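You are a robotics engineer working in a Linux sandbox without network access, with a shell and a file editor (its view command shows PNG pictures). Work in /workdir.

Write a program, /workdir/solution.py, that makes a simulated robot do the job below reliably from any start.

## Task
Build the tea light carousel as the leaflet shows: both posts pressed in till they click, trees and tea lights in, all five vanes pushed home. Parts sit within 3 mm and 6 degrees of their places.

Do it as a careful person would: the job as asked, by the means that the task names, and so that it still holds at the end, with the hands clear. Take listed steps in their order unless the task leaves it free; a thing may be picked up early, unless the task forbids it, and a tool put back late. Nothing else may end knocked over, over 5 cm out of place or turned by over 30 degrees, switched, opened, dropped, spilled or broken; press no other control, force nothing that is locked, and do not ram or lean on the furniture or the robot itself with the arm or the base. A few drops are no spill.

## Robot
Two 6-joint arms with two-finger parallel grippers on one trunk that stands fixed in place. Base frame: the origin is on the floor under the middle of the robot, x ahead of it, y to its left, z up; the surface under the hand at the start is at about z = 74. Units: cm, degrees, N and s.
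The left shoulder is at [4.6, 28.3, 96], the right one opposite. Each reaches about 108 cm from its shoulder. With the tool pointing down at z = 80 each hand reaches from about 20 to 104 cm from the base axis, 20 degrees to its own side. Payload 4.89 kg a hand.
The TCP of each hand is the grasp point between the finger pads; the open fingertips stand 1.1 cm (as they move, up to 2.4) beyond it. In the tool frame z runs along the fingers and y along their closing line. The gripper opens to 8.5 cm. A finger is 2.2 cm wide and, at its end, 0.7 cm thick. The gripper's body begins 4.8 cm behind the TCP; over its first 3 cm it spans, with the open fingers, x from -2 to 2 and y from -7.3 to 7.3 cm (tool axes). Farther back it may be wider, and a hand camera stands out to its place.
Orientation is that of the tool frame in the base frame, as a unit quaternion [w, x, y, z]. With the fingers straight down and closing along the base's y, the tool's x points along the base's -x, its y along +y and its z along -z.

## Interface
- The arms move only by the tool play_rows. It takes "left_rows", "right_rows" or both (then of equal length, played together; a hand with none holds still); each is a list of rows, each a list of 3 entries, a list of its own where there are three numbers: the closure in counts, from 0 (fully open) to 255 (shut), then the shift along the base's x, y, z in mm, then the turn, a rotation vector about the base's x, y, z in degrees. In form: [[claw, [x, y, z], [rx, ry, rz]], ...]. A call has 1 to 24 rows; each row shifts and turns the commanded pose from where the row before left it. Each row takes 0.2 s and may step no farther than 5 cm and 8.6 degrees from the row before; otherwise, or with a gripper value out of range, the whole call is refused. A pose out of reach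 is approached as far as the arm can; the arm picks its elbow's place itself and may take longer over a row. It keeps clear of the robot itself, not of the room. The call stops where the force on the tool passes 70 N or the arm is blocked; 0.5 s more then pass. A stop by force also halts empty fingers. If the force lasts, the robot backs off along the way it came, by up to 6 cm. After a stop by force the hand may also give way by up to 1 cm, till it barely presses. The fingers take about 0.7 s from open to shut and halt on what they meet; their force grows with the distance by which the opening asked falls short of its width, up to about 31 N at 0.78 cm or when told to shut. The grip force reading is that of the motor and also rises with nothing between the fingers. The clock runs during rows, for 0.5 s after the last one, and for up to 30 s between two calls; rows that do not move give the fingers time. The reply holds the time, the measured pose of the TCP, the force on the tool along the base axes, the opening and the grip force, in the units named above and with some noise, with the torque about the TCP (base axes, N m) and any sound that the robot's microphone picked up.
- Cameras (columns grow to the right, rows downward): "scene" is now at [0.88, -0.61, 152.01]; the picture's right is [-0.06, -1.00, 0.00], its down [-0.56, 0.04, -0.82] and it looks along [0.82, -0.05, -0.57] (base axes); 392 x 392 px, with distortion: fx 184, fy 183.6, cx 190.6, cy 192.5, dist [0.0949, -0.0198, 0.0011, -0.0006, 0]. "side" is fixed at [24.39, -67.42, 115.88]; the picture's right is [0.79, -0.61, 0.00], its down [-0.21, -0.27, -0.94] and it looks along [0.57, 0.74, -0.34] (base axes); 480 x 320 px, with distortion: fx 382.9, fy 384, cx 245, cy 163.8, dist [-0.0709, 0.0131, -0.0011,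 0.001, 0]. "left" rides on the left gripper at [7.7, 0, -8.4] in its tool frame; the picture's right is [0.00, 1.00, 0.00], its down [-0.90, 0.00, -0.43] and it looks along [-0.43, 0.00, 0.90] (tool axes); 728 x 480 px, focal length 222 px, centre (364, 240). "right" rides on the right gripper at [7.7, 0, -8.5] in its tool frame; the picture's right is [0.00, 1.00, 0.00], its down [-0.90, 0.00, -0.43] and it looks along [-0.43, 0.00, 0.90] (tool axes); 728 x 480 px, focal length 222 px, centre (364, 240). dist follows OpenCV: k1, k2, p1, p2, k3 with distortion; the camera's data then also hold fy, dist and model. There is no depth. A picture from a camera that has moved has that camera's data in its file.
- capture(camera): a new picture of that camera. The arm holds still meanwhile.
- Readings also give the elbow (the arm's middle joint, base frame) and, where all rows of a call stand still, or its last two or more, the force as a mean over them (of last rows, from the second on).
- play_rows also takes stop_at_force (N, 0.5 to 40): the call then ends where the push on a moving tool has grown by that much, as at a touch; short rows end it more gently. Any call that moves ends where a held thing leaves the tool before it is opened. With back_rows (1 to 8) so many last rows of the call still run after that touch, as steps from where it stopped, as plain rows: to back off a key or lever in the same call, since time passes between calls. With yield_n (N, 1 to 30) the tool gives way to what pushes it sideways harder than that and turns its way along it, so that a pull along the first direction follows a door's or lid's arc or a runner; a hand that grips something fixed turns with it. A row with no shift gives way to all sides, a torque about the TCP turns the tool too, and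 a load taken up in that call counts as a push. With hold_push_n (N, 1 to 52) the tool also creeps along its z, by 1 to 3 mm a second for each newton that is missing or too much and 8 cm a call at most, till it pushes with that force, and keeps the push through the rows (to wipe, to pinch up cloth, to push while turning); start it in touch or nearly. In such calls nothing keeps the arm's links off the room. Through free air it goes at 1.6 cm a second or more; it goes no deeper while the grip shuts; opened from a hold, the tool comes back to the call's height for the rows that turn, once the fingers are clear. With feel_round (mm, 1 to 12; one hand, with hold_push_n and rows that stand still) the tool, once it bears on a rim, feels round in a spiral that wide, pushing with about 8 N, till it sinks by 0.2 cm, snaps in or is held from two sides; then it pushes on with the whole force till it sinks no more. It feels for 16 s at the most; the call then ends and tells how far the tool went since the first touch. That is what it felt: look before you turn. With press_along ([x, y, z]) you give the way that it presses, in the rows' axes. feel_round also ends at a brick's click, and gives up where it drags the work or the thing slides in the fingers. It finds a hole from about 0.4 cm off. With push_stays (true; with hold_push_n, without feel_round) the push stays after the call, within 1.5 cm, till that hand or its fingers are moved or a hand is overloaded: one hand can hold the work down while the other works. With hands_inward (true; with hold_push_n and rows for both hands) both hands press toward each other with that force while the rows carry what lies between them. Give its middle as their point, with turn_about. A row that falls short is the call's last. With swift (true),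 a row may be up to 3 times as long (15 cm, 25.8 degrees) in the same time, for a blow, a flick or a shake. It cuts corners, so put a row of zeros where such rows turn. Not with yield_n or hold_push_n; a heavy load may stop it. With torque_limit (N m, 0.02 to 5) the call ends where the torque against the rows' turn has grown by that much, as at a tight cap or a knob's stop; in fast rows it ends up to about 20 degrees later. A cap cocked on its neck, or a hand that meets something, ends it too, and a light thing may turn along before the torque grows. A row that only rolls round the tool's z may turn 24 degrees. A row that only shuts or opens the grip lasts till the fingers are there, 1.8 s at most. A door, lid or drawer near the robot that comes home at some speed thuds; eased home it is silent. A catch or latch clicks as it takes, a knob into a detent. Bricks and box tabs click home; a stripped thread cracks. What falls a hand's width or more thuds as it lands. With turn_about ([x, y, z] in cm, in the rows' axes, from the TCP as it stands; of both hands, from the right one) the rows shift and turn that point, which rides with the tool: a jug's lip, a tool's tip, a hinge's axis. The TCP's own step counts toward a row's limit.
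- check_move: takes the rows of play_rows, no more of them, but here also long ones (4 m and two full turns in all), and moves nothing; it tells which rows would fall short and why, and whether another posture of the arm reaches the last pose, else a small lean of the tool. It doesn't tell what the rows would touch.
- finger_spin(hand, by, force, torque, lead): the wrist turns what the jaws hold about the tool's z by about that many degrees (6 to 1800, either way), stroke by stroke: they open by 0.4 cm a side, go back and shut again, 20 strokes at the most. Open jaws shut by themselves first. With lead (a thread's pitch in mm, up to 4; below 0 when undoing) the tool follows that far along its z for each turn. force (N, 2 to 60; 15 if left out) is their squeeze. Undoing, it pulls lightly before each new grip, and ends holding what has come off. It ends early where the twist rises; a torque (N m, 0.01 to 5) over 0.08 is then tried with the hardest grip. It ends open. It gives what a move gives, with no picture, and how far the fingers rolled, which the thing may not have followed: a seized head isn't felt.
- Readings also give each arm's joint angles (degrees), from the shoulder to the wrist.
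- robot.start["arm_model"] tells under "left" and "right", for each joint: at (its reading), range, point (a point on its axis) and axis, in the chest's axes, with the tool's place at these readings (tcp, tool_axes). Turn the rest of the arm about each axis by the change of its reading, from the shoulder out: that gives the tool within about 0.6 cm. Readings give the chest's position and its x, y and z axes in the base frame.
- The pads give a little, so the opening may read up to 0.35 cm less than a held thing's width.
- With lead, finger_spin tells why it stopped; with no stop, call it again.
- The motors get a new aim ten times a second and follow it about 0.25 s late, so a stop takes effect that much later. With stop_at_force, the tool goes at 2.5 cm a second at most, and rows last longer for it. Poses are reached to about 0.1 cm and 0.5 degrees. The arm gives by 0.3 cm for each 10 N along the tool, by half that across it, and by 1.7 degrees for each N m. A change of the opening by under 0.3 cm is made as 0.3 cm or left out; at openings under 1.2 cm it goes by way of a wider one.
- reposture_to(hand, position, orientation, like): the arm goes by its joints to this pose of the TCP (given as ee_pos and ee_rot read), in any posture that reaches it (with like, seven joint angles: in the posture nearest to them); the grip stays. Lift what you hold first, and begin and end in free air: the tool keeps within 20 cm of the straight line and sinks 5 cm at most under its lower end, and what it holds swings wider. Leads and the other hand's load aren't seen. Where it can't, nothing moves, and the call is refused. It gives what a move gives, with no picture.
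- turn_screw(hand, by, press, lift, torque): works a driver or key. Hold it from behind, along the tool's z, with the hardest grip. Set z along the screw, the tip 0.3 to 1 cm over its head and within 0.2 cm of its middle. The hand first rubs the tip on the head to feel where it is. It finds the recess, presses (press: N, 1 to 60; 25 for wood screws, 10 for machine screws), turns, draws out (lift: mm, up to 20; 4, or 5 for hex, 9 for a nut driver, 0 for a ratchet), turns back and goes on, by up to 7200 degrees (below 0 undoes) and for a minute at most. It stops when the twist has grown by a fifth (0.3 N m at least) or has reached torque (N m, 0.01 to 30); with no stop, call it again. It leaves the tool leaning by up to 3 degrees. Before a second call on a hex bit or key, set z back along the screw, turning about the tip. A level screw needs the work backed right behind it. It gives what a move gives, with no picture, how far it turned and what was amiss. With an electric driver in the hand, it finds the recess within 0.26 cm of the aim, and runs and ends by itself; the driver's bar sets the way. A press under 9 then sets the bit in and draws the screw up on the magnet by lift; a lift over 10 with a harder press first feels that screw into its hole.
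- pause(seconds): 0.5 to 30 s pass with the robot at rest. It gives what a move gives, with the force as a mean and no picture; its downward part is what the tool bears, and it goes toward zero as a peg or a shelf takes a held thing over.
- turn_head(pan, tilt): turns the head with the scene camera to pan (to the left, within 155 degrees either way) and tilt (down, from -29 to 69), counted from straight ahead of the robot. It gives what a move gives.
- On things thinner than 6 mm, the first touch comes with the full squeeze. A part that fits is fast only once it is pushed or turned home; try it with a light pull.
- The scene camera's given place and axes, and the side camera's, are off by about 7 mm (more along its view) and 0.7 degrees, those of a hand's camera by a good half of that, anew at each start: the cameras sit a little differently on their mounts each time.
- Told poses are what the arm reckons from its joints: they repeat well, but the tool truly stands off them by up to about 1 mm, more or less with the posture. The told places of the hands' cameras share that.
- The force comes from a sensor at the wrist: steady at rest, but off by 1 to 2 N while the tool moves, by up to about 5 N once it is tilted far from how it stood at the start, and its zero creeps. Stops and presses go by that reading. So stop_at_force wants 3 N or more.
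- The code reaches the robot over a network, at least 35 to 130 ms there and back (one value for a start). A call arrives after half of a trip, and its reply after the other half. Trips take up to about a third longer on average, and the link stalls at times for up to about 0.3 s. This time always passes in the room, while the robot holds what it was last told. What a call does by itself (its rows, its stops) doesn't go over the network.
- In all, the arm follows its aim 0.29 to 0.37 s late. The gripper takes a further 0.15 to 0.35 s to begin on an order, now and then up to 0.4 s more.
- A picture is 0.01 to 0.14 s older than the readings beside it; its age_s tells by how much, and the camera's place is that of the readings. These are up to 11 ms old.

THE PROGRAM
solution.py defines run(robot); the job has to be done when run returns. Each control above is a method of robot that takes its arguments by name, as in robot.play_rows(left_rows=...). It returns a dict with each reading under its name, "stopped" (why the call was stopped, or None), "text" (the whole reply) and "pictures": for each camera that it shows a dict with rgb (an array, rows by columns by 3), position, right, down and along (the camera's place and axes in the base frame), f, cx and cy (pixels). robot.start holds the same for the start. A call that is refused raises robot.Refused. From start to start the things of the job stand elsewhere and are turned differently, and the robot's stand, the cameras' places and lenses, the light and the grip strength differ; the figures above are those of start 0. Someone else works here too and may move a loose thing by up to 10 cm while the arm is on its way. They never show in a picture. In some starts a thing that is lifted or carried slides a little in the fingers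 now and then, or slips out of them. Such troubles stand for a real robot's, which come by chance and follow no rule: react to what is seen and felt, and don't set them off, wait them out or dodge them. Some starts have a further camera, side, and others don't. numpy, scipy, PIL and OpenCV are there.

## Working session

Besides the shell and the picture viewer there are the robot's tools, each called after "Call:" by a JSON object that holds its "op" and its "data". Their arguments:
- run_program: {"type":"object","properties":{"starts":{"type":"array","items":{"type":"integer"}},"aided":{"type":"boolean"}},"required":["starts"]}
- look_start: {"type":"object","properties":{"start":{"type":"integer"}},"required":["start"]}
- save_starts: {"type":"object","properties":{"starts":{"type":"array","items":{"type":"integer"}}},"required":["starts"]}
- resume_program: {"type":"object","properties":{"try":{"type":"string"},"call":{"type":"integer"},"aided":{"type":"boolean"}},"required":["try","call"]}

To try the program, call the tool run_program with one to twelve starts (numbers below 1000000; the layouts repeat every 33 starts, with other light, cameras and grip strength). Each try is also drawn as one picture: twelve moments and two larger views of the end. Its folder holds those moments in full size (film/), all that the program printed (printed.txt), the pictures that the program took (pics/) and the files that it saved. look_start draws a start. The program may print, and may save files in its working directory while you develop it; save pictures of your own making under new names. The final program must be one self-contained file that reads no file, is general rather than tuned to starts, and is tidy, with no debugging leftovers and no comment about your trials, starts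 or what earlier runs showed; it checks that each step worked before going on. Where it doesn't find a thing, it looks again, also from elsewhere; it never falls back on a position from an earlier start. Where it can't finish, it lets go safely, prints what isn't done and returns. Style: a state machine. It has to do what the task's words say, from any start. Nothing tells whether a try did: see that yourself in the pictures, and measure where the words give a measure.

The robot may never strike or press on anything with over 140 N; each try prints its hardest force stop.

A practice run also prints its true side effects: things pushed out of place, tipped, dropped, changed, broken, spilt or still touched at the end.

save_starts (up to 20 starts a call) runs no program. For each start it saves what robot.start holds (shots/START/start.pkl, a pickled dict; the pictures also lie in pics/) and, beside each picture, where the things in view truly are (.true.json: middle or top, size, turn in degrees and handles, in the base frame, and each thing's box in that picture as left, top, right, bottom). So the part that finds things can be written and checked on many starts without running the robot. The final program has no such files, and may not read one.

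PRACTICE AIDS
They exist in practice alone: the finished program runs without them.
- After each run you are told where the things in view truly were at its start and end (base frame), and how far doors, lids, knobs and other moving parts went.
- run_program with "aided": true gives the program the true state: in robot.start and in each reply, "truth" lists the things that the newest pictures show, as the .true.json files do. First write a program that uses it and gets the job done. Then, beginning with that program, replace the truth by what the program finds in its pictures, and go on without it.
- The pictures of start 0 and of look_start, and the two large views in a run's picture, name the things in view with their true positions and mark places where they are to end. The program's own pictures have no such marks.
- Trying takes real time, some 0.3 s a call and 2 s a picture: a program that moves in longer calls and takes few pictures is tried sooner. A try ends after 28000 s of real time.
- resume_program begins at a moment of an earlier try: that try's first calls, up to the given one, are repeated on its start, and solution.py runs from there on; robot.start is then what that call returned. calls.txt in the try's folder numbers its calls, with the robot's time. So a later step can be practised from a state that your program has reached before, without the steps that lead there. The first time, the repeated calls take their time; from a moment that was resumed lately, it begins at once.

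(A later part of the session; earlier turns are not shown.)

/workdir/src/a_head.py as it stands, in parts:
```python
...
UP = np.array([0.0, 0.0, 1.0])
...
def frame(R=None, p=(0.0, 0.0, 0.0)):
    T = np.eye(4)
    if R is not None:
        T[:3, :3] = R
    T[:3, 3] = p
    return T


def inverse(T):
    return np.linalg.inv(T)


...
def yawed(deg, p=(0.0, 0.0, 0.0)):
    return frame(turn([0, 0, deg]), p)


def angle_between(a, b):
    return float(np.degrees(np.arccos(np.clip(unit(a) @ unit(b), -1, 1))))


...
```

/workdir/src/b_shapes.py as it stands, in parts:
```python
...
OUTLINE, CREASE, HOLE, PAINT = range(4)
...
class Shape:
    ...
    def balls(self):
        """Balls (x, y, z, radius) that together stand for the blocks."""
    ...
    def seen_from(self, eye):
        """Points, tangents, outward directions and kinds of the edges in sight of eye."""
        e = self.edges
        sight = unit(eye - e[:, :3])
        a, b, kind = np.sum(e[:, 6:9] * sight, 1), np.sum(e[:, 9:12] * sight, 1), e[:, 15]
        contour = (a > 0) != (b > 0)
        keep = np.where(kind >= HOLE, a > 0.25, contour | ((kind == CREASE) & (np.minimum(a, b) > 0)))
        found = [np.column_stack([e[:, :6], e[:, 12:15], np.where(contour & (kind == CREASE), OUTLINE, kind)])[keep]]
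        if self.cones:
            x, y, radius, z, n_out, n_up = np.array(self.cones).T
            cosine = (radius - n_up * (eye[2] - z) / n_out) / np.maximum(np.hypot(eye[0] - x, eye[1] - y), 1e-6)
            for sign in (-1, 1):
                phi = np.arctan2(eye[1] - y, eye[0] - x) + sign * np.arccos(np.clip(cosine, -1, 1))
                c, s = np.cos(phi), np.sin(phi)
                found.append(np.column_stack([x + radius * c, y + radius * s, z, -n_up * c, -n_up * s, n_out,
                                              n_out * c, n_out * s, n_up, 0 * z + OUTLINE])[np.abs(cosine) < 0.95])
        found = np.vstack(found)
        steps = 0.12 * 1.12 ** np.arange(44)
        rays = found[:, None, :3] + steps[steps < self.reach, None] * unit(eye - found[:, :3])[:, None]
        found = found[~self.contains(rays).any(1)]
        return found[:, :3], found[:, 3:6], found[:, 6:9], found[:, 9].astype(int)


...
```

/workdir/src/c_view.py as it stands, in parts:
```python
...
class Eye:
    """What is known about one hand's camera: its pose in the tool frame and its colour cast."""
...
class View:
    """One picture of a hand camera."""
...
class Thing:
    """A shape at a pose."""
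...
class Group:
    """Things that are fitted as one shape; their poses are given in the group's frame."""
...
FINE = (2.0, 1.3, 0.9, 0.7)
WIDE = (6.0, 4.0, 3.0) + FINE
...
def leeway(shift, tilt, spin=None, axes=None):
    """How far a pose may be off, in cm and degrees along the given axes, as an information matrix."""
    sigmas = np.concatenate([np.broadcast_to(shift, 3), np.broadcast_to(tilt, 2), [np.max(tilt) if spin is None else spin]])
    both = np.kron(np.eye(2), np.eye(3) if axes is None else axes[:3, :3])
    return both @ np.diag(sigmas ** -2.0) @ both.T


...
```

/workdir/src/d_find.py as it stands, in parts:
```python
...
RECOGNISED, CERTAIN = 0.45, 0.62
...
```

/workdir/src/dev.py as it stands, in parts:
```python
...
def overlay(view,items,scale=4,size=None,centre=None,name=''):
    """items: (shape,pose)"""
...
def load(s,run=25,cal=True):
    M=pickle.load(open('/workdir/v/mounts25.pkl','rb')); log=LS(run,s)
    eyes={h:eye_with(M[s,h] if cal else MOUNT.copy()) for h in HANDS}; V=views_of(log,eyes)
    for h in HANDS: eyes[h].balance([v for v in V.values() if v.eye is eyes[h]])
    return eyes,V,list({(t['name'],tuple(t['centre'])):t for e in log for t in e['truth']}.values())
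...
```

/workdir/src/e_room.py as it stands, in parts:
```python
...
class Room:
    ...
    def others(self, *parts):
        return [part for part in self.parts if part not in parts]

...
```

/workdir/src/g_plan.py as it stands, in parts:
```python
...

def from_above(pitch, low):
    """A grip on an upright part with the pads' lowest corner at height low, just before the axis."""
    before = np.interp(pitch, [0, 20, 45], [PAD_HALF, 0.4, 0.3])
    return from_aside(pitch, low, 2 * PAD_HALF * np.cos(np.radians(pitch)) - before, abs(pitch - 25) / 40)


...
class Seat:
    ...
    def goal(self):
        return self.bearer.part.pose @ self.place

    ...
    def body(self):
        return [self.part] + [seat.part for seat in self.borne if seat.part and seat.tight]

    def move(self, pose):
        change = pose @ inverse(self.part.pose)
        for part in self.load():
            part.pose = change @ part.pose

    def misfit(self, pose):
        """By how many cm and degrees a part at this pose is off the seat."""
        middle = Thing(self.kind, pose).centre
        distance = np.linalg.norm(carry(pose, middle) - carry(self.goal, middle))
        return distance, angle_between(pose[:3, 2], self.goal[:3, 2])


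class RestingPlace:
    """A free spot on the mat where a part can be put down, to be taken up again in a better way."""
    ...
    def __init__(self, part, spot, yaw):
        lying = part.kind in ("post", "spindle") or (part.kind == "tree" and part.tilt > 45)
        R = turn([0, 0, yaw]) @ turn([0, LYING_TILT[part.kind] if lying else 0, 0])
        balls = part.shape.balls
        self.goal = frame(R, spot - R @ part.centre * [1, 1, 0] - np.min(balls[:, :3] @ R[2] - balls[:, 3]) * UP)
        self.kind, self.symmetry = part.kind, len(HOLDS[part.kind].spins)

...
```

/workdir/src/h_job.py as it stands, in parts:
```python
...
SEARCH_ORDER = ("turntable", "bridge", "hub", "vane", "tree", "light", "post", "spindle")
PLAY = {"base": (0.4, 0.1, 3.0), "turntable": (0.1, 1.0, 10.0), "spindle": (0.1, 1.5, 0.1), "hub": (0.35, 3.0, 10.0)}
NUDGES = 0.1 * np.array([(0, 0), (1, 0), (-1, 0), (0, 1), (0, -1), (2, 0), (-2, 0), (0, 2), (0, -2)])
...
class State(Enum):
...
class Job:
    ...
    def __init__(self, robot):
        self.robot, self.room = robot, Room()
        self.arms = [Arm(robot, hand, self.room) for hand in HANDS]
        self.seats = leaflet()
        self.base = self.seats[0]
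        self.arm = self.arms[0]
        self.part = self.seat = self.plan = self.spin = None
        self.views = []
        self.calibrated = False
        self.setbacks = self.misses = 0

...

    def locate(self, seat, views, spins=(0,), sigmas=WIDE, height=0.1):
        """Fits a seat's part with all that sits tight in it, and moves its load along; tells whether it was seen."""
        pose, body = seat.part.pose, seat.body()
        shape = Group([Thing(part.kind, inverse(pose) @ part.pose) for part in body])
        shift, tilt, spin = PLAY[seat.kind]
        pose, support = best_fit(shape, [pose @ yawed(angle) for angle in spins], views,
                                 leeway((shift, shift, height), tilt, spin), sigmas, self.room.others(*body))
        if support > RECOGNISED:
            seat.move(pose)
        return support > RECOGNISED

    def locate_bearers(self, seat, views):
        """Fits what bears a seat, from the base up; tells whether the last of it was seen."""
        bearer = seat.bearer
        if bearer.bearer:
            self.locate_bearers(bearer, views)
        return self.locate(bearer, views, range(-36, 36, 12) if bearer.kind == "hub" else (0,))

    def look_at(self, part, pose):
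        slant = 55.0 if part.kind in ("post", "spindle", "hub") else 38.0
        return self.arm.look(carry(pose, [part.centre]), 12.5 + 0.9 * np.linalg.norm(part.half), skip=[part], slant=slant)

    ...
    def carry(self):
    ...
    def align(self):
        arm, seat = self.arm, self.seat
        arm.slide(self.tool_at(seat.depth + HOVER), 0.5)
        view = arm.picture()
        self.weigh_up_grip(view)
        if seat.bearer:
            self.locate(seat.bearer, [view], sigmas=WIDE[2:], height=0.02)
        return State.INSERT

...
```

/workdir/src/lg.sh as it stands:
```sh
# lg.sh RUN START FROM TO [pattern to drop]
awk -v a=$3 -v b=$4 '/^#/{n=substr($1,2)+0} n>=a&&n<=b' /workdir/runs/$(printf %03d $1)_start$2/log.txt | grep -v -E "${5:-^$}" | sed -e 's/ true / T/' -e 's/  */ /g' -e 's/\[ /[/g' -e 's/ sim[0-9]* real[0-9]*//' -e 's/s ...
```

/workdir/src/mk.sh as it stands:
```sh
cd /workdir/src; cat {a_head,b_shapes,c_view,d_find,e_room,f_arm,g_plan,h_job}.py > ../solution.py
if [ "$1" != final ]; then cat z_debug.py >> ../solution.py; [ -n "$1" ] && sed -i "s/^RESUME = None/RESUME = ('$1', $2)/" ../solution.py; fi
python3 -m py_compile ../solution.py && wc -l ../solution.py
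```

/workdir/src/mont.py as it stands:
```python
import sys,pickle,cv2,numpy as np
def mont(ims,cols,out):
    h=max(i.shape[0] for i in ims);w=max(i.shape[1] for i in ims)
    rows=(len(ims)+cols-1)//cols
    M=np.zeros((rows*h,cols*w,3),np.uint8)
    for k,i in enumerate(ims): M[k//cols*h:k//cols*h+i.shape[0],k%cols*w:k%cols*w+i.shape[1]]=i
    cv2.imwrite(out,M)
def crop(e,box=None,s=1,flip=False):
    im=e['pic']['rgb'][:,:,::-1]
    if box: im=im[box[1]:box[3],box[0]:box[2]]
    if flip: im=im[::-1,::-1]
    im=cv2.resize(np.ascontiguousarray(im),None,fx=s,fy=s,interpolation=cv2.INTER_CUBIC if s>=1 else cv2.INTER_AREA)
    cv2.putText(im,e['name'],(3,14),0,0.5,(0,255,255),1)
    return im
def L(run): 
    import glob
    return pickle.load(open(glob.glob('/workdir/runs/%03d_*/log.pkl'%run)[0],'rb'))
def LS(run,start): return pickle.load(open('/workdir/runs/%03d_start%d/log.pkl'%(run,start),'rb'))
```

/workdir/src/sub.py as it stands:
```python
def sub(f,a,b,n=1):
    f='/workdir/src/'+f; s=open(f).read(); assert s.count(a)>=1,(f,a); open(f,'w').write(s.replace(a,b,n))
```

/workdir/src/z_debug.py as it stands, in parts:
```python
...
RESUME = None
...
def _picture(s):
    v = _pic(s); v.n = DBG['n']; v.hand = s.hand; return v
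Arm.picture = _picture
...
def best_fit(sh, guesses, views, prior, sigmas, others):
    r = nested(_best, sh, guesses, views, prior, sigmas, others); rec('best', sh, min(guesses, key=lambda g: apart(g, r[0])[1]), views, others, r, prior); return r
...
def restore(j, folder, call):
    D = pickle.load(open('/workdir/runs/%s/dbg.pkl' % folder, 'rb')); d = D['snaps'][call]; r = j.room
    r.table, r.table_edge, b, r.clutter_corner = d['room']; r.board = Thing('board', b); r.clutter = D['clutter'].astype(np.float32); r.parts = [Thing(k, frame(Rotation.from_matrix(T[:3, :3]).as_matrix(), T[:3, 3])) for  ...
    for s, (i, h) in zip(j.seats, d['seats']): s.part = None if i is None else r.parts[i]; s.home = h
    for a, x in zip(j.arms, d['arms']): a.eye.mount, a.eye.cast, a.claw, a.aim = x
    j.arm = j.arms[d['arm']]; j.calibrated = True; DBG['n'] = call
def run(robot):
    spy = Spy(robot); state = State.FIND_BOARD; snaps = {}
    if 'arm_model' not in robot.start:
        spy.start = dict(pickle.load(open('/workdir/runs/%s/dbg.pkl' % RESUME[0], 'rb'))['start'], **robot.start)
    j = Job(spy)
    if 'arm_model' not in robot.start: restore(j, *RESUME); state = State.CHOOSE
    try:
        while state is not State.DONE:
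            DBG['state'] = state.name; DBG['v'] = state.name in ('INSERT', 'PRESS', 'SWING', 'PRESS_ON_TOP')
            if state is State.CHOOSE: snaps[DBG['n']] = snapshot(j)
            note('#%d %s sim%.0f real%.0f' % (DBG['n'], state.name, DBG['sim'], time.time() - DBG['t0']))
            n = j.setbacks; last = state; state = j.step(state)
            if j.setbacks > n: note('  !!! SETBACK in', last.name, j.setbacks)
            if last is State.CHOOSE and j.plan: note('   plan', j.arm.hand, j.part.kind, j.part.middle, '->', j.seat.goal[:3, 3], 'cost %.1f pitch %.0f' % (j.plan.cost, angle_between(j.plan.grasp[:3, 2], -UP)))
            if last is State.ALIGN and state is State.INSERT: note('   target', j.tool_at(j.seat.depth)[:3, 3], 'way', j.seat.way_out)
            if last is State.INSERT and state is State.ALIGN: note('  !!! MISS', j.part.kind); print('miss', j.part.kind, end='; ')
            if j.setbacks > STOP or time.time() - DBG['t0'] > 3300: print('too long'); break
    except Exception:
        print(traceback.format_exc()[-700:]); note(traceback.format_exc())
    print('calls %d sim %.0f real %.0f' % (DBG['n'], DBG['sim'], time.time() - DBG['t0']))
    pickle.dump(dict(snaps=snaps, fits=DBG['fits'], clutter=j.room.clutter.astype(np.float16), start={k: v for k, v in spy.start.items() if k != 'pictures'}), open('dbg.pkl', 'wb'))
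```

```bash
cd /workdir/src && python3 - <<'E'
from sub import sub
sub('z_debug.py',"""    if 'arm_model' not in robot.start:
""","""    resumed = robot.start.get('time', 9) > 1
    if resumed:
""")
sub('z_debug.py',"['start'], **robot.start)","['start'], **robot.start); spy.start.update({k: v for k, v in robot.pause(seconds=0.5).items()})")
sub('z_debug.py',"if 'arm_model' not in robot.start: restore(j, *RESUME); state","if resumed: restore(j, *RESUME); DBG['n'] += 1; state")
E
bash mk.sh 029_start33 335
```

```text
2061 ../solution.py
```

Call:
{"op": "resume_program", "data": {"try": "029_start33", "call": 335, "aided": true}}

```text
start 33: the program ran to its end; ended at 1038 s after 188 calls; force stops 0; side effects: none; picture: runs/031_start33/film.png
truly, at the start (base frame, cm): carousel turntable middle [73.7, 25.9, 76.5], turned 100.0 degrees; wooden tree middle [78.0, 34.0, 77.5], turned 178.0 degrees; beeswax tea light middle [68.4, -19.0, 75.7], turned -90.0 degrees; wooden tree middle [82.0, 16.9, 77.5], turned 5.0 degrees; beeswax tea light middle [75.2, -38.1, 75.4], turned 61.0 degrees; carousel bridge middle [64.9, -6.7, 75.4], turned -107.0 degrees; carousel spindle middle [90.4, 26.0, 82.4], turned -90.0 degrees; carousel hub middle [79.6, -14.5, 75.9], turned -176.0 degrees; carousel vane middle [89.7, -17.5, 75.7], turned 0.0 degrees; carousel vane middle [89.7, -24.5, 75.7], turned 0.0 degrees; carousel vane middle [89.7, -31.5, 75.7], turned 0.0 degrees; carousel vane middle [78.7, -24.5, 75.7], turned 0.0 degrees; carousel vane middle [78.7, -31.5, 75.7], turned 0.0 degrees; carousel post middle [90.4, 33.0, 81.7], turned -90.0 degrees; carousel post middle [90.4, 19.0, 81.7], turned -90.0 degrees; carousel project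 board middle [80.4, 0.0, 75.1], turned -90.0 degrees
truly, at the end (base frame, cm): carousel turntable middle [83.8, 0.0, 78.6], turned 93.0 degrees; wooden tree middle [84.0, -2.9, 80.5], turned 140.0 degrees; beeswax tea light middle [90.7, 0.1, 77.7], turned -77.0 degrees; wooden tree middle [83.7, 2.9, 80.5], turned -6.0 degrees; beeswax tea light middle [76.9, 0.1, 77.7], turned 110.0 degrees; carousel bridge middle [83.9, 0.1, 88.4], turned -90.0 degrees; carousel spindle middle [83.8, 0.0, 86.2], turned -108.0 degrees; carousel hub middle [83.9, 0.1, 93.4], turned -173.0 degrees; carousel vane middle [89.7, -17.5, 75.7], turned 0.0 degrees; carousel vane middle [89.7, -24.5, 75.7], turned 0.0 degrees; carousel vane middle [89.7, -31.5, 75.7], turned 0.0 degrees; carousel vane middle [79.9, -7.5, 77.0], turned -77.0 degrees; carousel vane middle [78.7, -31.5, 75.7], turned 0.0 degrees; carousel post middle [83.8, -7.1, 82.4], turned -116.0 degrees; carousel post middle [83.8, 7.2, 82.4], turned -106.0 degrees
miss hub; miss hub; miss hub; miss hub; miss hub; miss hub; miss hub; miss hub; INSERT: the hub does not go in
miss vane; miss vane; miss vane; miss vane; miss vane; miss vane; miss vane; miss vane; INSERT: the vane does not go in
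not fitted: vane, vane, vane, vane, vane
calls 523 sim 1038 real 457
```

```bash
cd /workdir/src; bash lg.sh 31 33 335 372 | cut -c1-150; echo ...;  bash lg.sh 31 33 400 462 "base|^    #.*r 3 " | cut -c1-150
```

```text
#336 CHOOSE  plan right hub [79.69 -14.51 75.95] -> [83.8 0.06 92.2 ] cost 0.6 pitch 30
#338 AIM  f0 best base+3 v[340, 342] s0.79 [83.88 -0.03 76.35] t0.2 y1 d[0.1 -0.08 -0.02] r0.2 T[83.8 0. 76.4] t0 y-90.0
 f1 best spindle v[340, 342] s0.71 [83.91 -0.03 86.1 ] t0.1 y-26 d[-0. 0.02 0.12] r0.0 T[83.9 0. 86.2] t0 y-112.0
#342 FIND  f2 settle hub v[344, 346] s0.88 [79.65 -14.55 75.85] t0.3 y-175 d[-0.05 -0.03 -0.1 ] r10.2 T[79.6 -14.5 75.9] t0 y-176.0
#346 PICK  f3 fit hub v[348] s0.85 [79.67 -14.51 75.86] t0.2 y-175 d[0.02 0.04 0. ] r0.3 T[79.6 -14.5 75.9] t0 y-176.0
 f4 fit hub v[344, 346, 348] s0.87 [79.65 -14.54 75.86] t0.3 y-175 d[0. 0.01 0.01] r0.2 T[79.6 -14.5 75.9] t0 y-176.0
 f5 fit hub v[352] s0.82 [79.67 -14.48 78.34] t0.2 y-175 d[0.02 0.02 -0.01] r0.1 T[79.6 -14.5 78.4] t0 y-176.0
#352 CARRY #353 ALIGN  f6 fit hub v[355] s0.84 [83.96 0.04 95.56] t0.1 y-171 d[0.02 0.02 -0.02] r0.1 T[83.9 0. 95.6] t0 y-171.0
 f7 best spindle v[355] s0.62 [83.81 -0.11 86.1 ] t0.6 y-26 d[-0.09 -0.08 -0. ] r0.7 T[83.9 0. 86.2] t0 y-112.0
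 target [83.3 -0.44 96.24] way [-0.01 -0. 1. ]
#355 INSERT  #356 r 5 [83.26, -0.44, 96.52] [0.34, 1.43, -0.29] w 5.17 
 #357 r 15 [83.28, -0.45, 96.25] [0.4, 1.4, 0.6] w 5.17 STOP5
 #358 r 5 [83.27, -0.46, 97.25] [0.4, 1.33, -1.03] w 5.17 
 !!! MISS hub
#358 ALIGN  f8 fit hub v[360] s0.84 [83.72 -0.16 95.59] t0.8 y-171 d[0.01 0.01 -0. ] r0.1 T[83.7 -0.2 95.7] t1 y-171.0
 f9 best spindle v[360] s0.61 [83.73 -0.17 86.1 ] t1.3 y-26 d[-0.08 -0.06 -0. ] r0.6 T[83.9 0. 86.2] t0 y-112.0
 target [83.11 -0.56 96.24] way [-0.02 -0.01 1. ]
#360 INSERT  #361 r 5 [83.17, -0.45, 96.48] [0.45, 1.13, -0.45] w 5.17 
 #362 r 15 [83.18, -0.43, 96.25] [-0.2, 1.2, 0.9] w 5.17 STOP6
 #363 r 5 [83.18, -0.5, 97.25] [0.22, 1.31, -1.07] w 5.17 
 !!! MISS hub
#363 ALIGN  f10 fit hub v[365] s0.84 [83.54 -0.21 95.61] t1.2 y-171 d[0.01 0. -0.01] r0.0 T[83.5 -0.2 95.7] t1 y-171.0
 f11 best spindle v[365] s0.60 [83.67 -0.19 86.1 ] t1.7 y-27 d[-0.06 -0.03 -0. ] r0.4 T[83.9 0. 86.2] t0 y-112.0
 target [82.98 -0.63 96.24] way [-0.03 -0.01 1. ]
#365 INSERT  #366 r 5 [82.89, -0.7, 96.41] [0.36, 1.34, -0.34] w 5.17 
 #367 r 15 [82.88, -0.71, 96.24] [0.2, 1.4, 1.3] w 5.17 STOP5
 #368 r 5 [82.88, -0.7, 97.23] [0.29, 1.28, -0.87] w 5.17 
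 !!! MISS hub
#368 ALIGN  f12 fit hub v[370] s0.84 [83.38 -0.39 95.56] t1.9 y-171 d[-0. 0. -0.] r0.0 T[83.3 -0.4 95.7] t2 y-171.0
 f13 best spindle v[370] s0.63 [83.68 -0.19 86.1 ] t1.6 y-27 d[0.01 0.01 0. ] r0.2 T[83.9 0. 86.2] t0 y-112.0
 target [83.02 -0.65 96.24] way [-0.02 -0.02 1. ]
#370 INSERT  #371 r 5 [82.98, -0.58, 96.45] [0.34, 1.18, -0.57] w 5.17 
 #372 r 15 [82.96, -0.6, 96.25] [0.3, 0.9, 0.6] w 5.17 STOP5
 #373 r 5 [82.97, -0.6, 97.21] [0.37, 1.21, -0.94] w 5.17 
 !!! MISS hub
...
#401 INSERT  #402 r 5 [66.93, -7.9, 77.78] [-0.16, 0.85, -0.25] w 5.17 
 #403 r 6 [66.94, -7.89, 77.49] [0.2, 1.4, 0.5] w 5.17 STOP5
#403 RELEASE  !!! SETBACK in RELEASE 2
#406 CHOOSE  plan right hub [67.36 -7.64 75.85] -> [83.37 -0.39 92.29] cost 0.5 pitch 30
#406 AIM  f26 best spindle v[408, 410] s0.72 [83.89 -0.06 86.14] t0.3 y-27 d[0.33 0.21 0.02] r2.6 T[83.9 0. 86.2] t0 y-112.0
#410 FIND  f27 settle hub v[412, 414] s0.88 [67.33 -7.7 75.85] t0.1 y-174 d[-0.04 -0.06 -0. ] r0.2 T[67.3 -7.7 75.9] t0 y-175.0
#414 PICK  f28 fit hub v[416] s0.88 [67.33 -7.66 75.83] t0.0 y-174 d[0.01 0.04 -0.02] r0.2 T[67.3 -7.7 75.9] t0 y-175.0
 f29 fit hub v[412, 414, 416] s0.87 [67.32 -7.69 75.85] t0.2 y-174 d[-0. 0.01 -0. ] r0.2 T[67.3 -7.7 75.9] t0 y-175.0
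 f30 fit hub v[420] s0.88 [67.39 -7.71 78.3 ] t0.1 y-174 d[0.04 0.04 0.01] r0.1 T[67.3 -7.7 78.4] t0 y-175.0
#420 CARRY #421 ALIGN  f31 fit hub v[423] s0.86 [83.97 -0.01 95.65] t0.3 y-170 d[0.01 0.02 -0.02] r0.2 T[83.9 0. 95.7] t0 y-171.0
 f32 best spindle v[423] s0.64 [83.89 -0.09 86.14] t0.2 y-27 d[-0.01 -0.03 0. ] r0.3 T[83.9 0. 86.2] t0 y-112.0
 target [83.62 -0.41 96.27] way [0. -0. 1.]
#423 INSERT  #424 r 5 [83.72, -0.42, 96.54] [-0.08, 0.65, -0.23] w 5.17 
 #425 r 15 [83.72, -0.38, 94.95] [-0.1, 1.4, 1.0] w 5.17 STOP15
#425 RELEASE #429 CHECK  f34 best spindle v[431, 433] s0.70 [83.94 -0.01 86.09] t0.4 y-26 d[0.01 0.09 -0. ] r0.4 T[83.9 0. 86.2] t0 y-112.0
 f35 settle hub v[431, 433] s0.73 [83.98 0.02 93.34] t0.2 y-171 d[0.01 -0.01 0.06] r0.4 T[84. 0. 93.4] t0 y-171.0
#433 CHOOSE  plan right vane [78.68 -24.5 75.78] -> [83.81 -1.12 93.35] cost 1.0 pitch 6
#433 AIM  f37 best spindle v[435, 437] s0.58 [84.24 -0.09 86.1 ] t2.7 y-27 d[0.32 -0.06 -0.01] r2.5 T[83.9 0. 86.2] t0 y-112.0
 f38 best hub v[435, 437] s0.73 [83.94 -0. 93.37] t0.4 y-171 d[-0.65 0.11 0.02] r2.3 T[84. 0. 93.4] t0 y-171.0
#437 FIND  f39 settle vane v[439, 441] s0.88 [78.75 -24.55 75.72] t1.0 y1 d[0.07 -0.05 -0.05] r2.8 T[78.7 -24.5 75.7] t0 y0.0
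#441 PICK  f40 fit vane v[443] s0.88 [78.75 -24.52 75.73] t1.1 y1 d[0.01 0.03 0.01] r0.5 T[78.7 -24.5 75.7] t0 y0.0
 f41 fit vane v[439, 441, 443] s0.88 [78.75 -24.54 75.72] t1.0 y1 d[0. 0.02 -0. ] r0.1 T[78.7 -24.5 75.7] t0 y0.0
 f42 fit vane v[447] s0.77 [78.75 -24.56 78.27] t1.0 y1 d[-0.02 -0.02 0. ] r0.4 T[78.7 -24.5 78.3] t0 y1.0
#447 CARRY #448 ALIGN  f43 fit vane v[450] s0.75 [82.78 -7.63 93.32] t29.7 y-99 d[0. -0.01 -0.01] r0.2 T[82.7 -7.6 93.4] t29 y-99.0
 f44 best hub v[450] s0.63 [83.86 -0.09 93.35] t1.3 y-167 d[-0.08 -0.08 -0.02] r3.7 T[83.9 0. 93.4] t0 y-171.0
 target [82.28 -8.21 94.91] way [-0.09 -1. 0. ]
#450 INSERT  #451 r 6 [82.23, -8.43, 94.87] [1.05, 1.08, -0.63] w 3.59 
 #457 r 6 [82.18, -9.14, 94.88] [0.72, 1.71, -0.96] w 3.59 
 !!! MISS vane
#457 ALIGN  f45 fit vane v[459] s0.75 [83.2 -7.8 93.32] t28.7 y-95 d[0. -0.01 -0. ] r0.1 T[83.2 -7.7 93.4] t28 y-96.0
 f46 best hub v[459] s0.65 [83.83 0.18 93.35] t1.6 y-165 d[-0.03 0.27 -0.01] r2.5 T[83.9 0.3 93.4] t1 y-170.0
 target [82.6 -7.99 94.95] way [-0.05 -1. 0.01]
#459 INSERT  #460 r 5 [82.61, -8.29, 94.88] [0.75, 0.96, -0.79] w 3.59 
 #465 r 6 [82.61, -8.97, 94.81] [0.81, 1.52, -0.67] w 3.59 
 !!! MISS vane
```

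```bash
cd /workdir/src; cat > rep.py <<'E'
exec(open('/workdir/src/dev.py').read())
def folder(run,start): return '/workdir/runs/%03d_start%d'%(run,start)
_D={}
def dbg(run,start):
    if (run,start) not in _D: _D[run,start]=pickle.load(open(folder(run,start)+'/dbg.pkl','rb'))
    return _D[run,start]
def mkview(run,start,t):
    n,hand,tool,mount,width,f,centre,cast=t
    fs=glob.glob(folder(run,start)+'/pics/%03d_%s.png'%(n,hand))
    v=View.__new__(View); v.eye=Eye(); v.eye.mount=mount; v.eye.cast=cast; v.tool,v.width,v.f,v.centre=tool,width,f,centre
    v.rgb=cv2.imread(fs[0])[:,:,::-1].astype(np.float32); v.n=n; return v
def getfit(run,start,i):
    f=dict(dbg(run,start)['fits'][i]); f['V']=[mkview(run,start,t) for t in f['views']]
    f['O']=[Thing(*o) for o in f['others']]; f['shape']=Group([Thing(*m) for m in f['members']]); return f
def tile(ims,cols):
    while len(ims)%cols: ims.append(ims[0]*0)
    return np.vstack([np.hstack(ims[i:i+cols]) for i in range(0,len(ims),cols)])
def show(run,start,ids,out='/workdir/v/o.png',size=(420,340),cols=3,scale=None):
    ims=[]
    for i in ids:
        f=getfit(run,start,i)
        for v in f['V']: ims.append(overlay(v,[(f['shape'],f['pose'])],scale=scale,size=size,name='f%d v%d'%(i,v.n)))
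    cv2.imwrite(out,tile(ims,min(cols,len(ims))))
if __name__=='__main__' and len(sys.argv)>3 and sys.argv[0].endswith('rep.py'): show(int(sys.argv[1]),int(sys.argv[2]),list(map(int,sys.argv[3:])))
E
ls ../runs/031_start33/pics | sed -n '1,12p' | tr '\n' ' '; python3 rep.py 31 33 38 44 43 7 46
```

```text
378_left.json 378_left.png 383_right.json 383_right.png 385_right.json 385_right.png 387_right.json 387_right.png 389_right.json 389_right.png 391_right.json 391_right.png Traceback (most recent call last):
  File "/workdir/src/rep.py", line 24, in <module>
    if __name__=='__main__' and len(sys.argv)>3 and sys.argv[0].endswith('rep.py'): show(int(sys.argv[1]),int(sys.argv[2]),list(map(int,sys.argv[3:])))
                                                                                    ~~~~^^^^^^^^^^^^^^^^^^^^^^^^^^^^^^^^^^^^^^^^^^^^^^^^^^^^^^^^^^^^^^^
  File "/workdir/src/rep.py", line 21, in show
    f=getfit(run,start,i)
  File "/workdir/src/rep.py", line 13, in getfit
    f=dict(dbg(run,start)['fits'][i]); f['V']=[mkview(run,start,t) for t in f['views']]
                                               ~~~~~~^^^^^^^^^^^^^
  File "/workdir/src/rep.py", line 11, in mkview
    v.rgb=cv2.imread(fs[0])[:,:,::-1].astype(np.float32); v.n=n; return v
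                     ~~^^^
IndexError: list index out of range
```

```bash
cd /workdir/src; ls ../runs/031_start33/pics/*.png | xargs -n1 basename | tr '\n' ' '; ls ../runs/029_start33/pics/*.png | wc -l; grep -n capture ../runs/031_start33/calls.txt | tail -28 | cut -d: -f2 | cut -d' ' -f1 | tr '\n' ' '; df -h /workdir | tail -1; du -sh ../runs
```

```text
378_left.png 383_right.png 385_right.png 387_right.png 389_right.png 391_right.png 395_right.png 399_right.png 404_right.png 409_right.png 414_right.png 419_right.png 424_right.png 430_right.png 435_right.png 440_right.png 446_right.png 453_right.png 455_right.png 458_right.png 460_right.png 462_right.png 466_right.png 469_right.png 477_right.png 479_right.png 481_right.png 484_right.png 486_right.png 488_right.png 490_right.png 494_right.png 497_right.png 506_right.png 515_right.png 523_right.png 531_right.png 538_right.png 546_right.png 555_right.png 562_right.png 142
385 390 395 401 408 410 412 414 416 420 423 431 433 435 437 439 441 443 447 450 459 467 475 483 490 498 506 513 /dev/vda        252G  3.0G   79G   4% /
1.4G	../runs
```

```bash
cd /workdir/src; python3 - <<'E'
from sub import sub
import glob,os,shutil
sub('z_debug.py',"v.hand = s.hand; return v","v.hand = s.hand; cv2.imwrite('v%03d.png' % v.n, v.rgb[:, :, ::-1].astype(np.uint8)); return v")
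sub('rep.py',"'/pics/%03d_%s.png'%(n,hand))","'/v%03d.png'%n)")
d='/workdir/runs/031_start33'
caps=[int(l.split()[0]) for l in open(d+'/calls.txt') if 'capture' in l]; fs=sorted(glob.glob(d+'/pics/*right.png'))
for c,f in zip(caps[::-1],fs[::-1]): shutil.copy(f,d+'/v%03d.png'%c)
E
python3 rep.py 31 33 38 44 43 7 46
```

```text
(no output)
```

View /workdir/v/o.png

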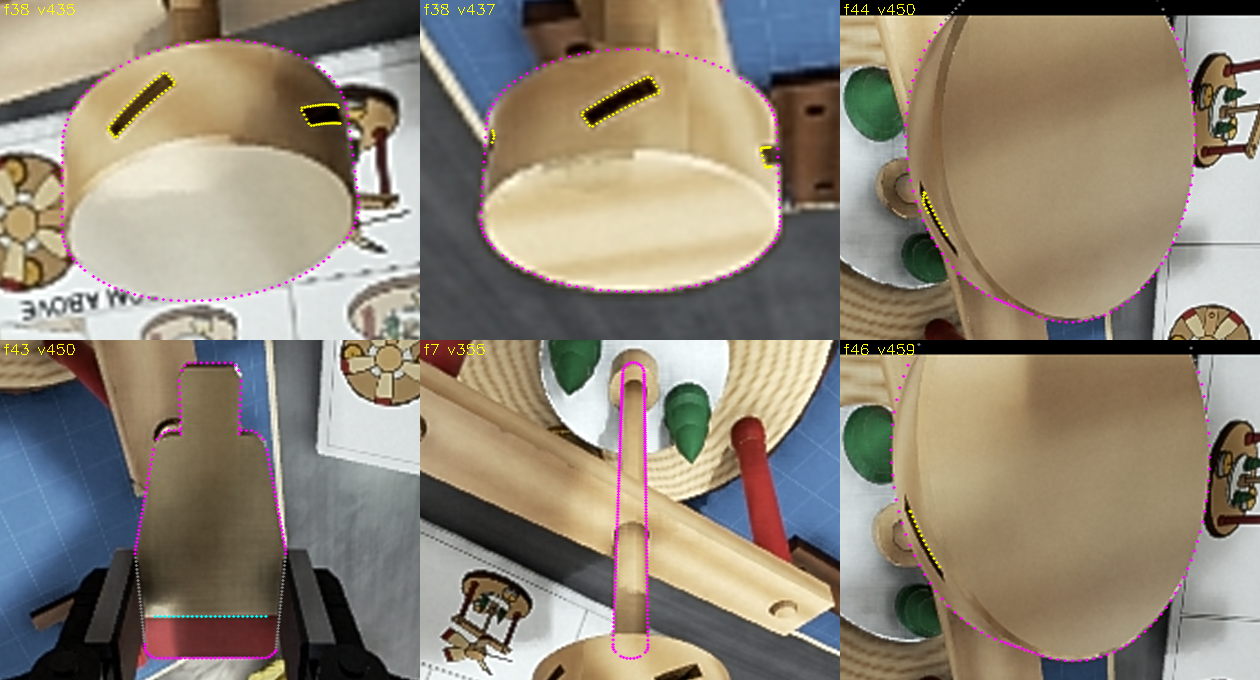

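```bash
cd /workdir/src; python3 - <<'E'
from sub import sub
sub('b_shapes.py','np.where(kind >= HOLE, a > 0.25,','np.where(kind >= HOLE, a > np.where(kind == HOLE, 0.42, 0.25),')
s=open('h_job.py').read()
a=s.index('    def locate(self'); b=s.index('    def look_at(')
s=s[:a]+'''    def refit(self, seat, parts, views, prior, spins=(0,), sigmas=WIDE):
        """Fits some parts as one with a seat's part, whose load moves along; tells whether they were seen."""
        pose = seat.part.pose
        shape = Group([Thing(part.kind, inverse(pose) @ part.pose) for part in parts])
        pose, support = best_fit(shape, [pose @ yawed(angle) for angle in spins], views, prior, sigmas, self.room.others(*parts))
        if support > RECOGNISED:
            seat.move(pose)
        return support > RECOGNISED

    def locate(self, seat, views):
        """Measures where a part that bears others is; tells whether it was seen."""
        spins = range(-36, 36, 12) if seat.kind == "hub" else (0,)
        seen = self.refit(seat, seat.body(), views, leeway(*PLAY[seat.kind]), spins)
        if seen and seat.kind == "hub" and len(seat.body()) > 1:
            self.refit(seat, [seat.part], views, leeway(0.1, 0.3), sigmas=FINE)
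        return seen

    def locate_bearer(self, seat, views):
        """Measures the base and what bears a seat, unless that is the spindle, hidden under the hub."""
        seen = self.locate(self.base, views)
        if seat.bearer is self.base or (seat.kind == "hub" and seat.part):
            return seen
        return self.locate(seat.bearer, views)

'''+s[b:]
s=s.replace('locate_bearers','locate_bearer')
s=s.replace('''PLAY = {"base": (0.4, 0.1, 3.0), "turntable": (0.1, 1.0, 10.0), "spindle": (0.1, 1.5, 0.1), "hub": (0.35, 3.0, 10.0)}''','''PLAY = {"base": ((0.4, 0.4, 0.1), 0.03, 3.0), "turntable": (0.1, 0.5, 10.0),
        "spindle": (0.02, 0.3, 0.1), "hub": ((0.35, 0.35, 0.1), 3.0, 10.0)}''')
s=s.replace('''        if seat.bearer:
            self.locate(seat.bearer, [view], sigmas=WIDE[2:], height=0.02)
''','''        if seat.bearer and seat.kind != "hub":
            shift = 0.1 if self.misses else 0.03
            seat.bearer.move(self.aimed)
            self.refit(seat.bearer, seat.bearer.body(), [view], leeway((shift, shift, 0.008), 0.15, 0.5), sigmas=WIDE[2:])
''')
s=s.replace('''        self.views = []
        return State.PICK if seat.part''','''        self.views, self.aimed = [], seat.bearer.part.pose
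        return State.PICK if seat.part''')
s=s.replace("self.plan = self.spin = None","self.plan = self.spin = self.aimed = None")
open('h_job.py','w').write(s)
sub('g_plan.py','''        middle = Thing(self.kind, pose).centre
        distance = np.linalg.norm(carry(pose, middle) - carry(self.goal, middle))
        return distance, angle_between(pose[:3, 2], self.goal[:3, 2])
''','''        middle = Thing(self.kind, pose).centre
        off = carry(pose, middle) - carry(self.goal, middle)
        along = off @ self.way_out
        across = np.linalg.norm(off - along * self.way_out) - SIDE_PLAY.get(self.kind, 0.1)
        return max(abs(along), across), angle_between(pose[:3, 2], self.goal[:3, 2])
''')
sub('g_plan.py','''

def from_above(''','''SIDE_PLAY = {"light": 0.2, "hub": 0.4, "vane": 0.3}


def from_above(''')
sub('g_plan.py','''        self.goal = frame(R, spot - R @ part.centre * [1, 1, 0] - np.min(balls[:, :3] @ R[2] - balls[:, 3]) * UP)
''','''        height = 0.75 if part.kind == "vane" else -np.min(balls[:, :3] @ R[2] - balls[:, 3])
        self.goal = frame(R, spot - R @ part.centre * [1, 1, 0] + height * UP)
''')
E
grep -n "^HOVER" -A4 g_plan.py; bash mk.sh 031_start33 433
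```

```text
7:HOVER = 1.0                # how far before its seat a part is lined up
8-SIDE_PLAY = {"light": 0.2, "hub": 0.4, "vane": 0.3}
9-
10-
11-def from_above(pitch, low):
2074 ../solution.py
```

Call:
{"op": "resume_program", "data": {"try": "031_start33", "call": 433, "aided": true}}

```text
start 33: the program ran to its end; ended at 1317 s after 223 calls; force stops 0; side effects: none; picture: runs/032_start33/film.png
truly, at the start (base frame, cm): carousel turntable middle [73.7, 25.9, 76.5], turned 100.0 degrees; wooden tree middle [78.0, 34.0, 77.5], turned 178.0 degrees; beeswax tea light middle [68.4, -19.0, 75.7], turned -90.0 degrees; wooden tree middle [82.0, 16.9, 77.5], turned 5.0 degrees; beeswax tea light middle [75.2, -38.1, 75.4], turned 61.0 degrees; carousel bridge middle [64.9, -6.7, 75.4], turned -107.0 degrees; carousel spindle middle [90.4, 26.0, 82.4], turned -90.0 degrees; carousel hub middle [79.6, -14.5, 75.9], turned -176.0 degrees; carousel vane middle [89.7, -17.5, 75.7], turned 0.0 degrees; carousel vane middle [89.7, -24.5, 75.7], turned 0.0 degrees; carousel vane middle [89.7, -31.5, 75.7], turned 0.0 degrees; carousel vane middle [78.7, -24.5, 75.7], turned 0.0 degrees; carousel vane middle [78.7, -31.5, 75.7], turned 0.0 degrees; carousel post middle [90.4, 33.0, 81.7], turned -90.0 degrees; carousel post middle [90.4, 19.0, 81.7], turned -90.0 degrees; carousel project board middle [80.4, 0.0, 75.1], turned -90.0 degrees
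truly, at the end (base frame, cm): carousel turntable middle [83.9, 0.0, 78.6], turned 92.0 degrees; wooden tree middle [83.9, -2.8, 80.5], turned 139.0 degrees; beeswax tea light middle [90.7, 0.1, 77.7], turned -77.0 degrees; wooden tree middle [83.7, 2.9, 80.5], turned -6.0 degrees; beeswax tea light middle [76.9, 0.1, 77.7], turned 110.0 degrees; carousel bridge middle [83.9, 0.1, 88.4], turned -90.0 degrees; carousel spindle middle [83.8, 0.0, 86.2], turned 178.0 degrees; carousel hub middle [83.8, 0.1, 93.4], turned -91.0 degrees; carousel vane middle [83.7, -5.3, 93.2], turned -92.0 degrees; carousel vane middle [78.6, -1.4, 93.2], turned -164.0 degrees; carousel vane middle [80.7, 4.5, 93.2], turned 126.0 degrees; carousel vane middle [89.0, -1.7, 93.2], turned -21.0 degrees; carousel vane middle [87.2, 4.4, 93.2], turned 52.0 degrees; carousel post middle [83.9, -7.1, 82.4], turned -116.0 degrees; carousel post middle [83.8, 7.3, 82.4], turned -106.0 degrees
the carousel is built
calls 656 sim 1317 real 996
```

```bash
cd /workdir; ls; ls src; wc -l src/*.py; cat src/mk.sh; cat src/lg.sh; ls runs 2>/dev/null | tail -5
```

```text
__pycache__
pics
runs
shots
solution.py
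src
start0
v
a_head.py
b_shapes.py
c_view.py
d_find.py
dev.py
e1.py
e2.py
e3.py
e4.py
e5.py
e6.py
e7.py
e8.py
e9.py
e_room.py
f_arm.py
g_plan.py
geo.py
h_job.py
lg.sh
mk.sh
mont.py
pr.sh
rep.py
show.py
sub.py
t1.py
t_cal.py
t_cal2.py
t_cal3.py
t_col.py
t_find.py
t_geo.py
t_hub2.py
t_ik.py
t_ik2.py
t_lay.py
t_plan.py
t_reach.py
t_survey.py
t_vane.py
t_vane2.py
t_x.py
x2.py
x3.py
x4.py
x_lib.py
x_lib2.py
x_lib3.py
z_debug.py
   164 src/a_head.py
   303 src/b_shapes.py
   269 src/c_view.py
   148 src/d_find.py
    77 src/dev.py
    20 src/e1.py
    27 src/e2.py
    16 src/e3.py
    15 src/e4.py
    16 src/e5.py
    26 src/e6.py
     9 src/e7.py
    16 src/e8.py
    25 src/e9.py
   125 src/e_room.py
   243 src/f_arm.py
   228 src/g_plan.py
    24 src/geo.py
   509 src/h_job.py
    18 src/mont.py
    24 src/rep.py
     6 src/show.py
     2 src/sub.py
    20 src/t1.py
    29 src/t_cal.py
    27 src/t_cal2.py
     9 src/t_cal3.py
    42 src/t_col.py
    15 src/t_find.py
    42 src/t_geo.py
    17 src/t_hub2.py
    30 src/t_ik.py
    12 src/t_ik2.py
    18 src/t_lay.py
    63 src/t_plan.py
     7 src/t_reach.py
    21 src/t_survey.py
     7 src/t_vane.py
    14 src/t_vane2.py
     7 src/t_x.py
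    19 src/x2.py
    29 src/x3.py
    27 src/x4.py
    42 src/x_lib.py
    50 src/x_lib2.py
   133 src/x_lib3.py
    85 src/z_debug.py
  3075 total
cd /workdir/src; cat {a_head,b_shapes,c_view,d_find,e_room,f_arm,g_plan,h_job}.py > ../solution.py
if [ "$1" != final ]; then cat z_debug.py >> ../solution.py; [ -n "$1" ] && sed -i "s/^RESUME = None/RESUME = ('$1', $2)/" ../solution.py; fi
python3 -m py_compile ../solution.py && wc -l ../solution.py
# lg.sh RUN START FROM TO [pattern to drop]
awk -v a=$3 -v b=$4 '/^#/{n=substr($1,2)+0} n>=a&&n<=b' /workdir/runs/$(printf %03d $1)_start$2/log.txt | grep -v -E "${5:-^$}" | sed -e 's/ true / T/' -e 's/  */ /g' -e 's/\[ /[/g' -e 's/ sim[0-9]* real[0-9]*//' -e 's/stopped in row \([0-9]*\).*/STOP\1/' | awk '/^#/{printf "%s ", $0; next}{print}' | cut -c1-${6:-170}
028_start33
029_start33
030_start33
031_start33
032_start33
```

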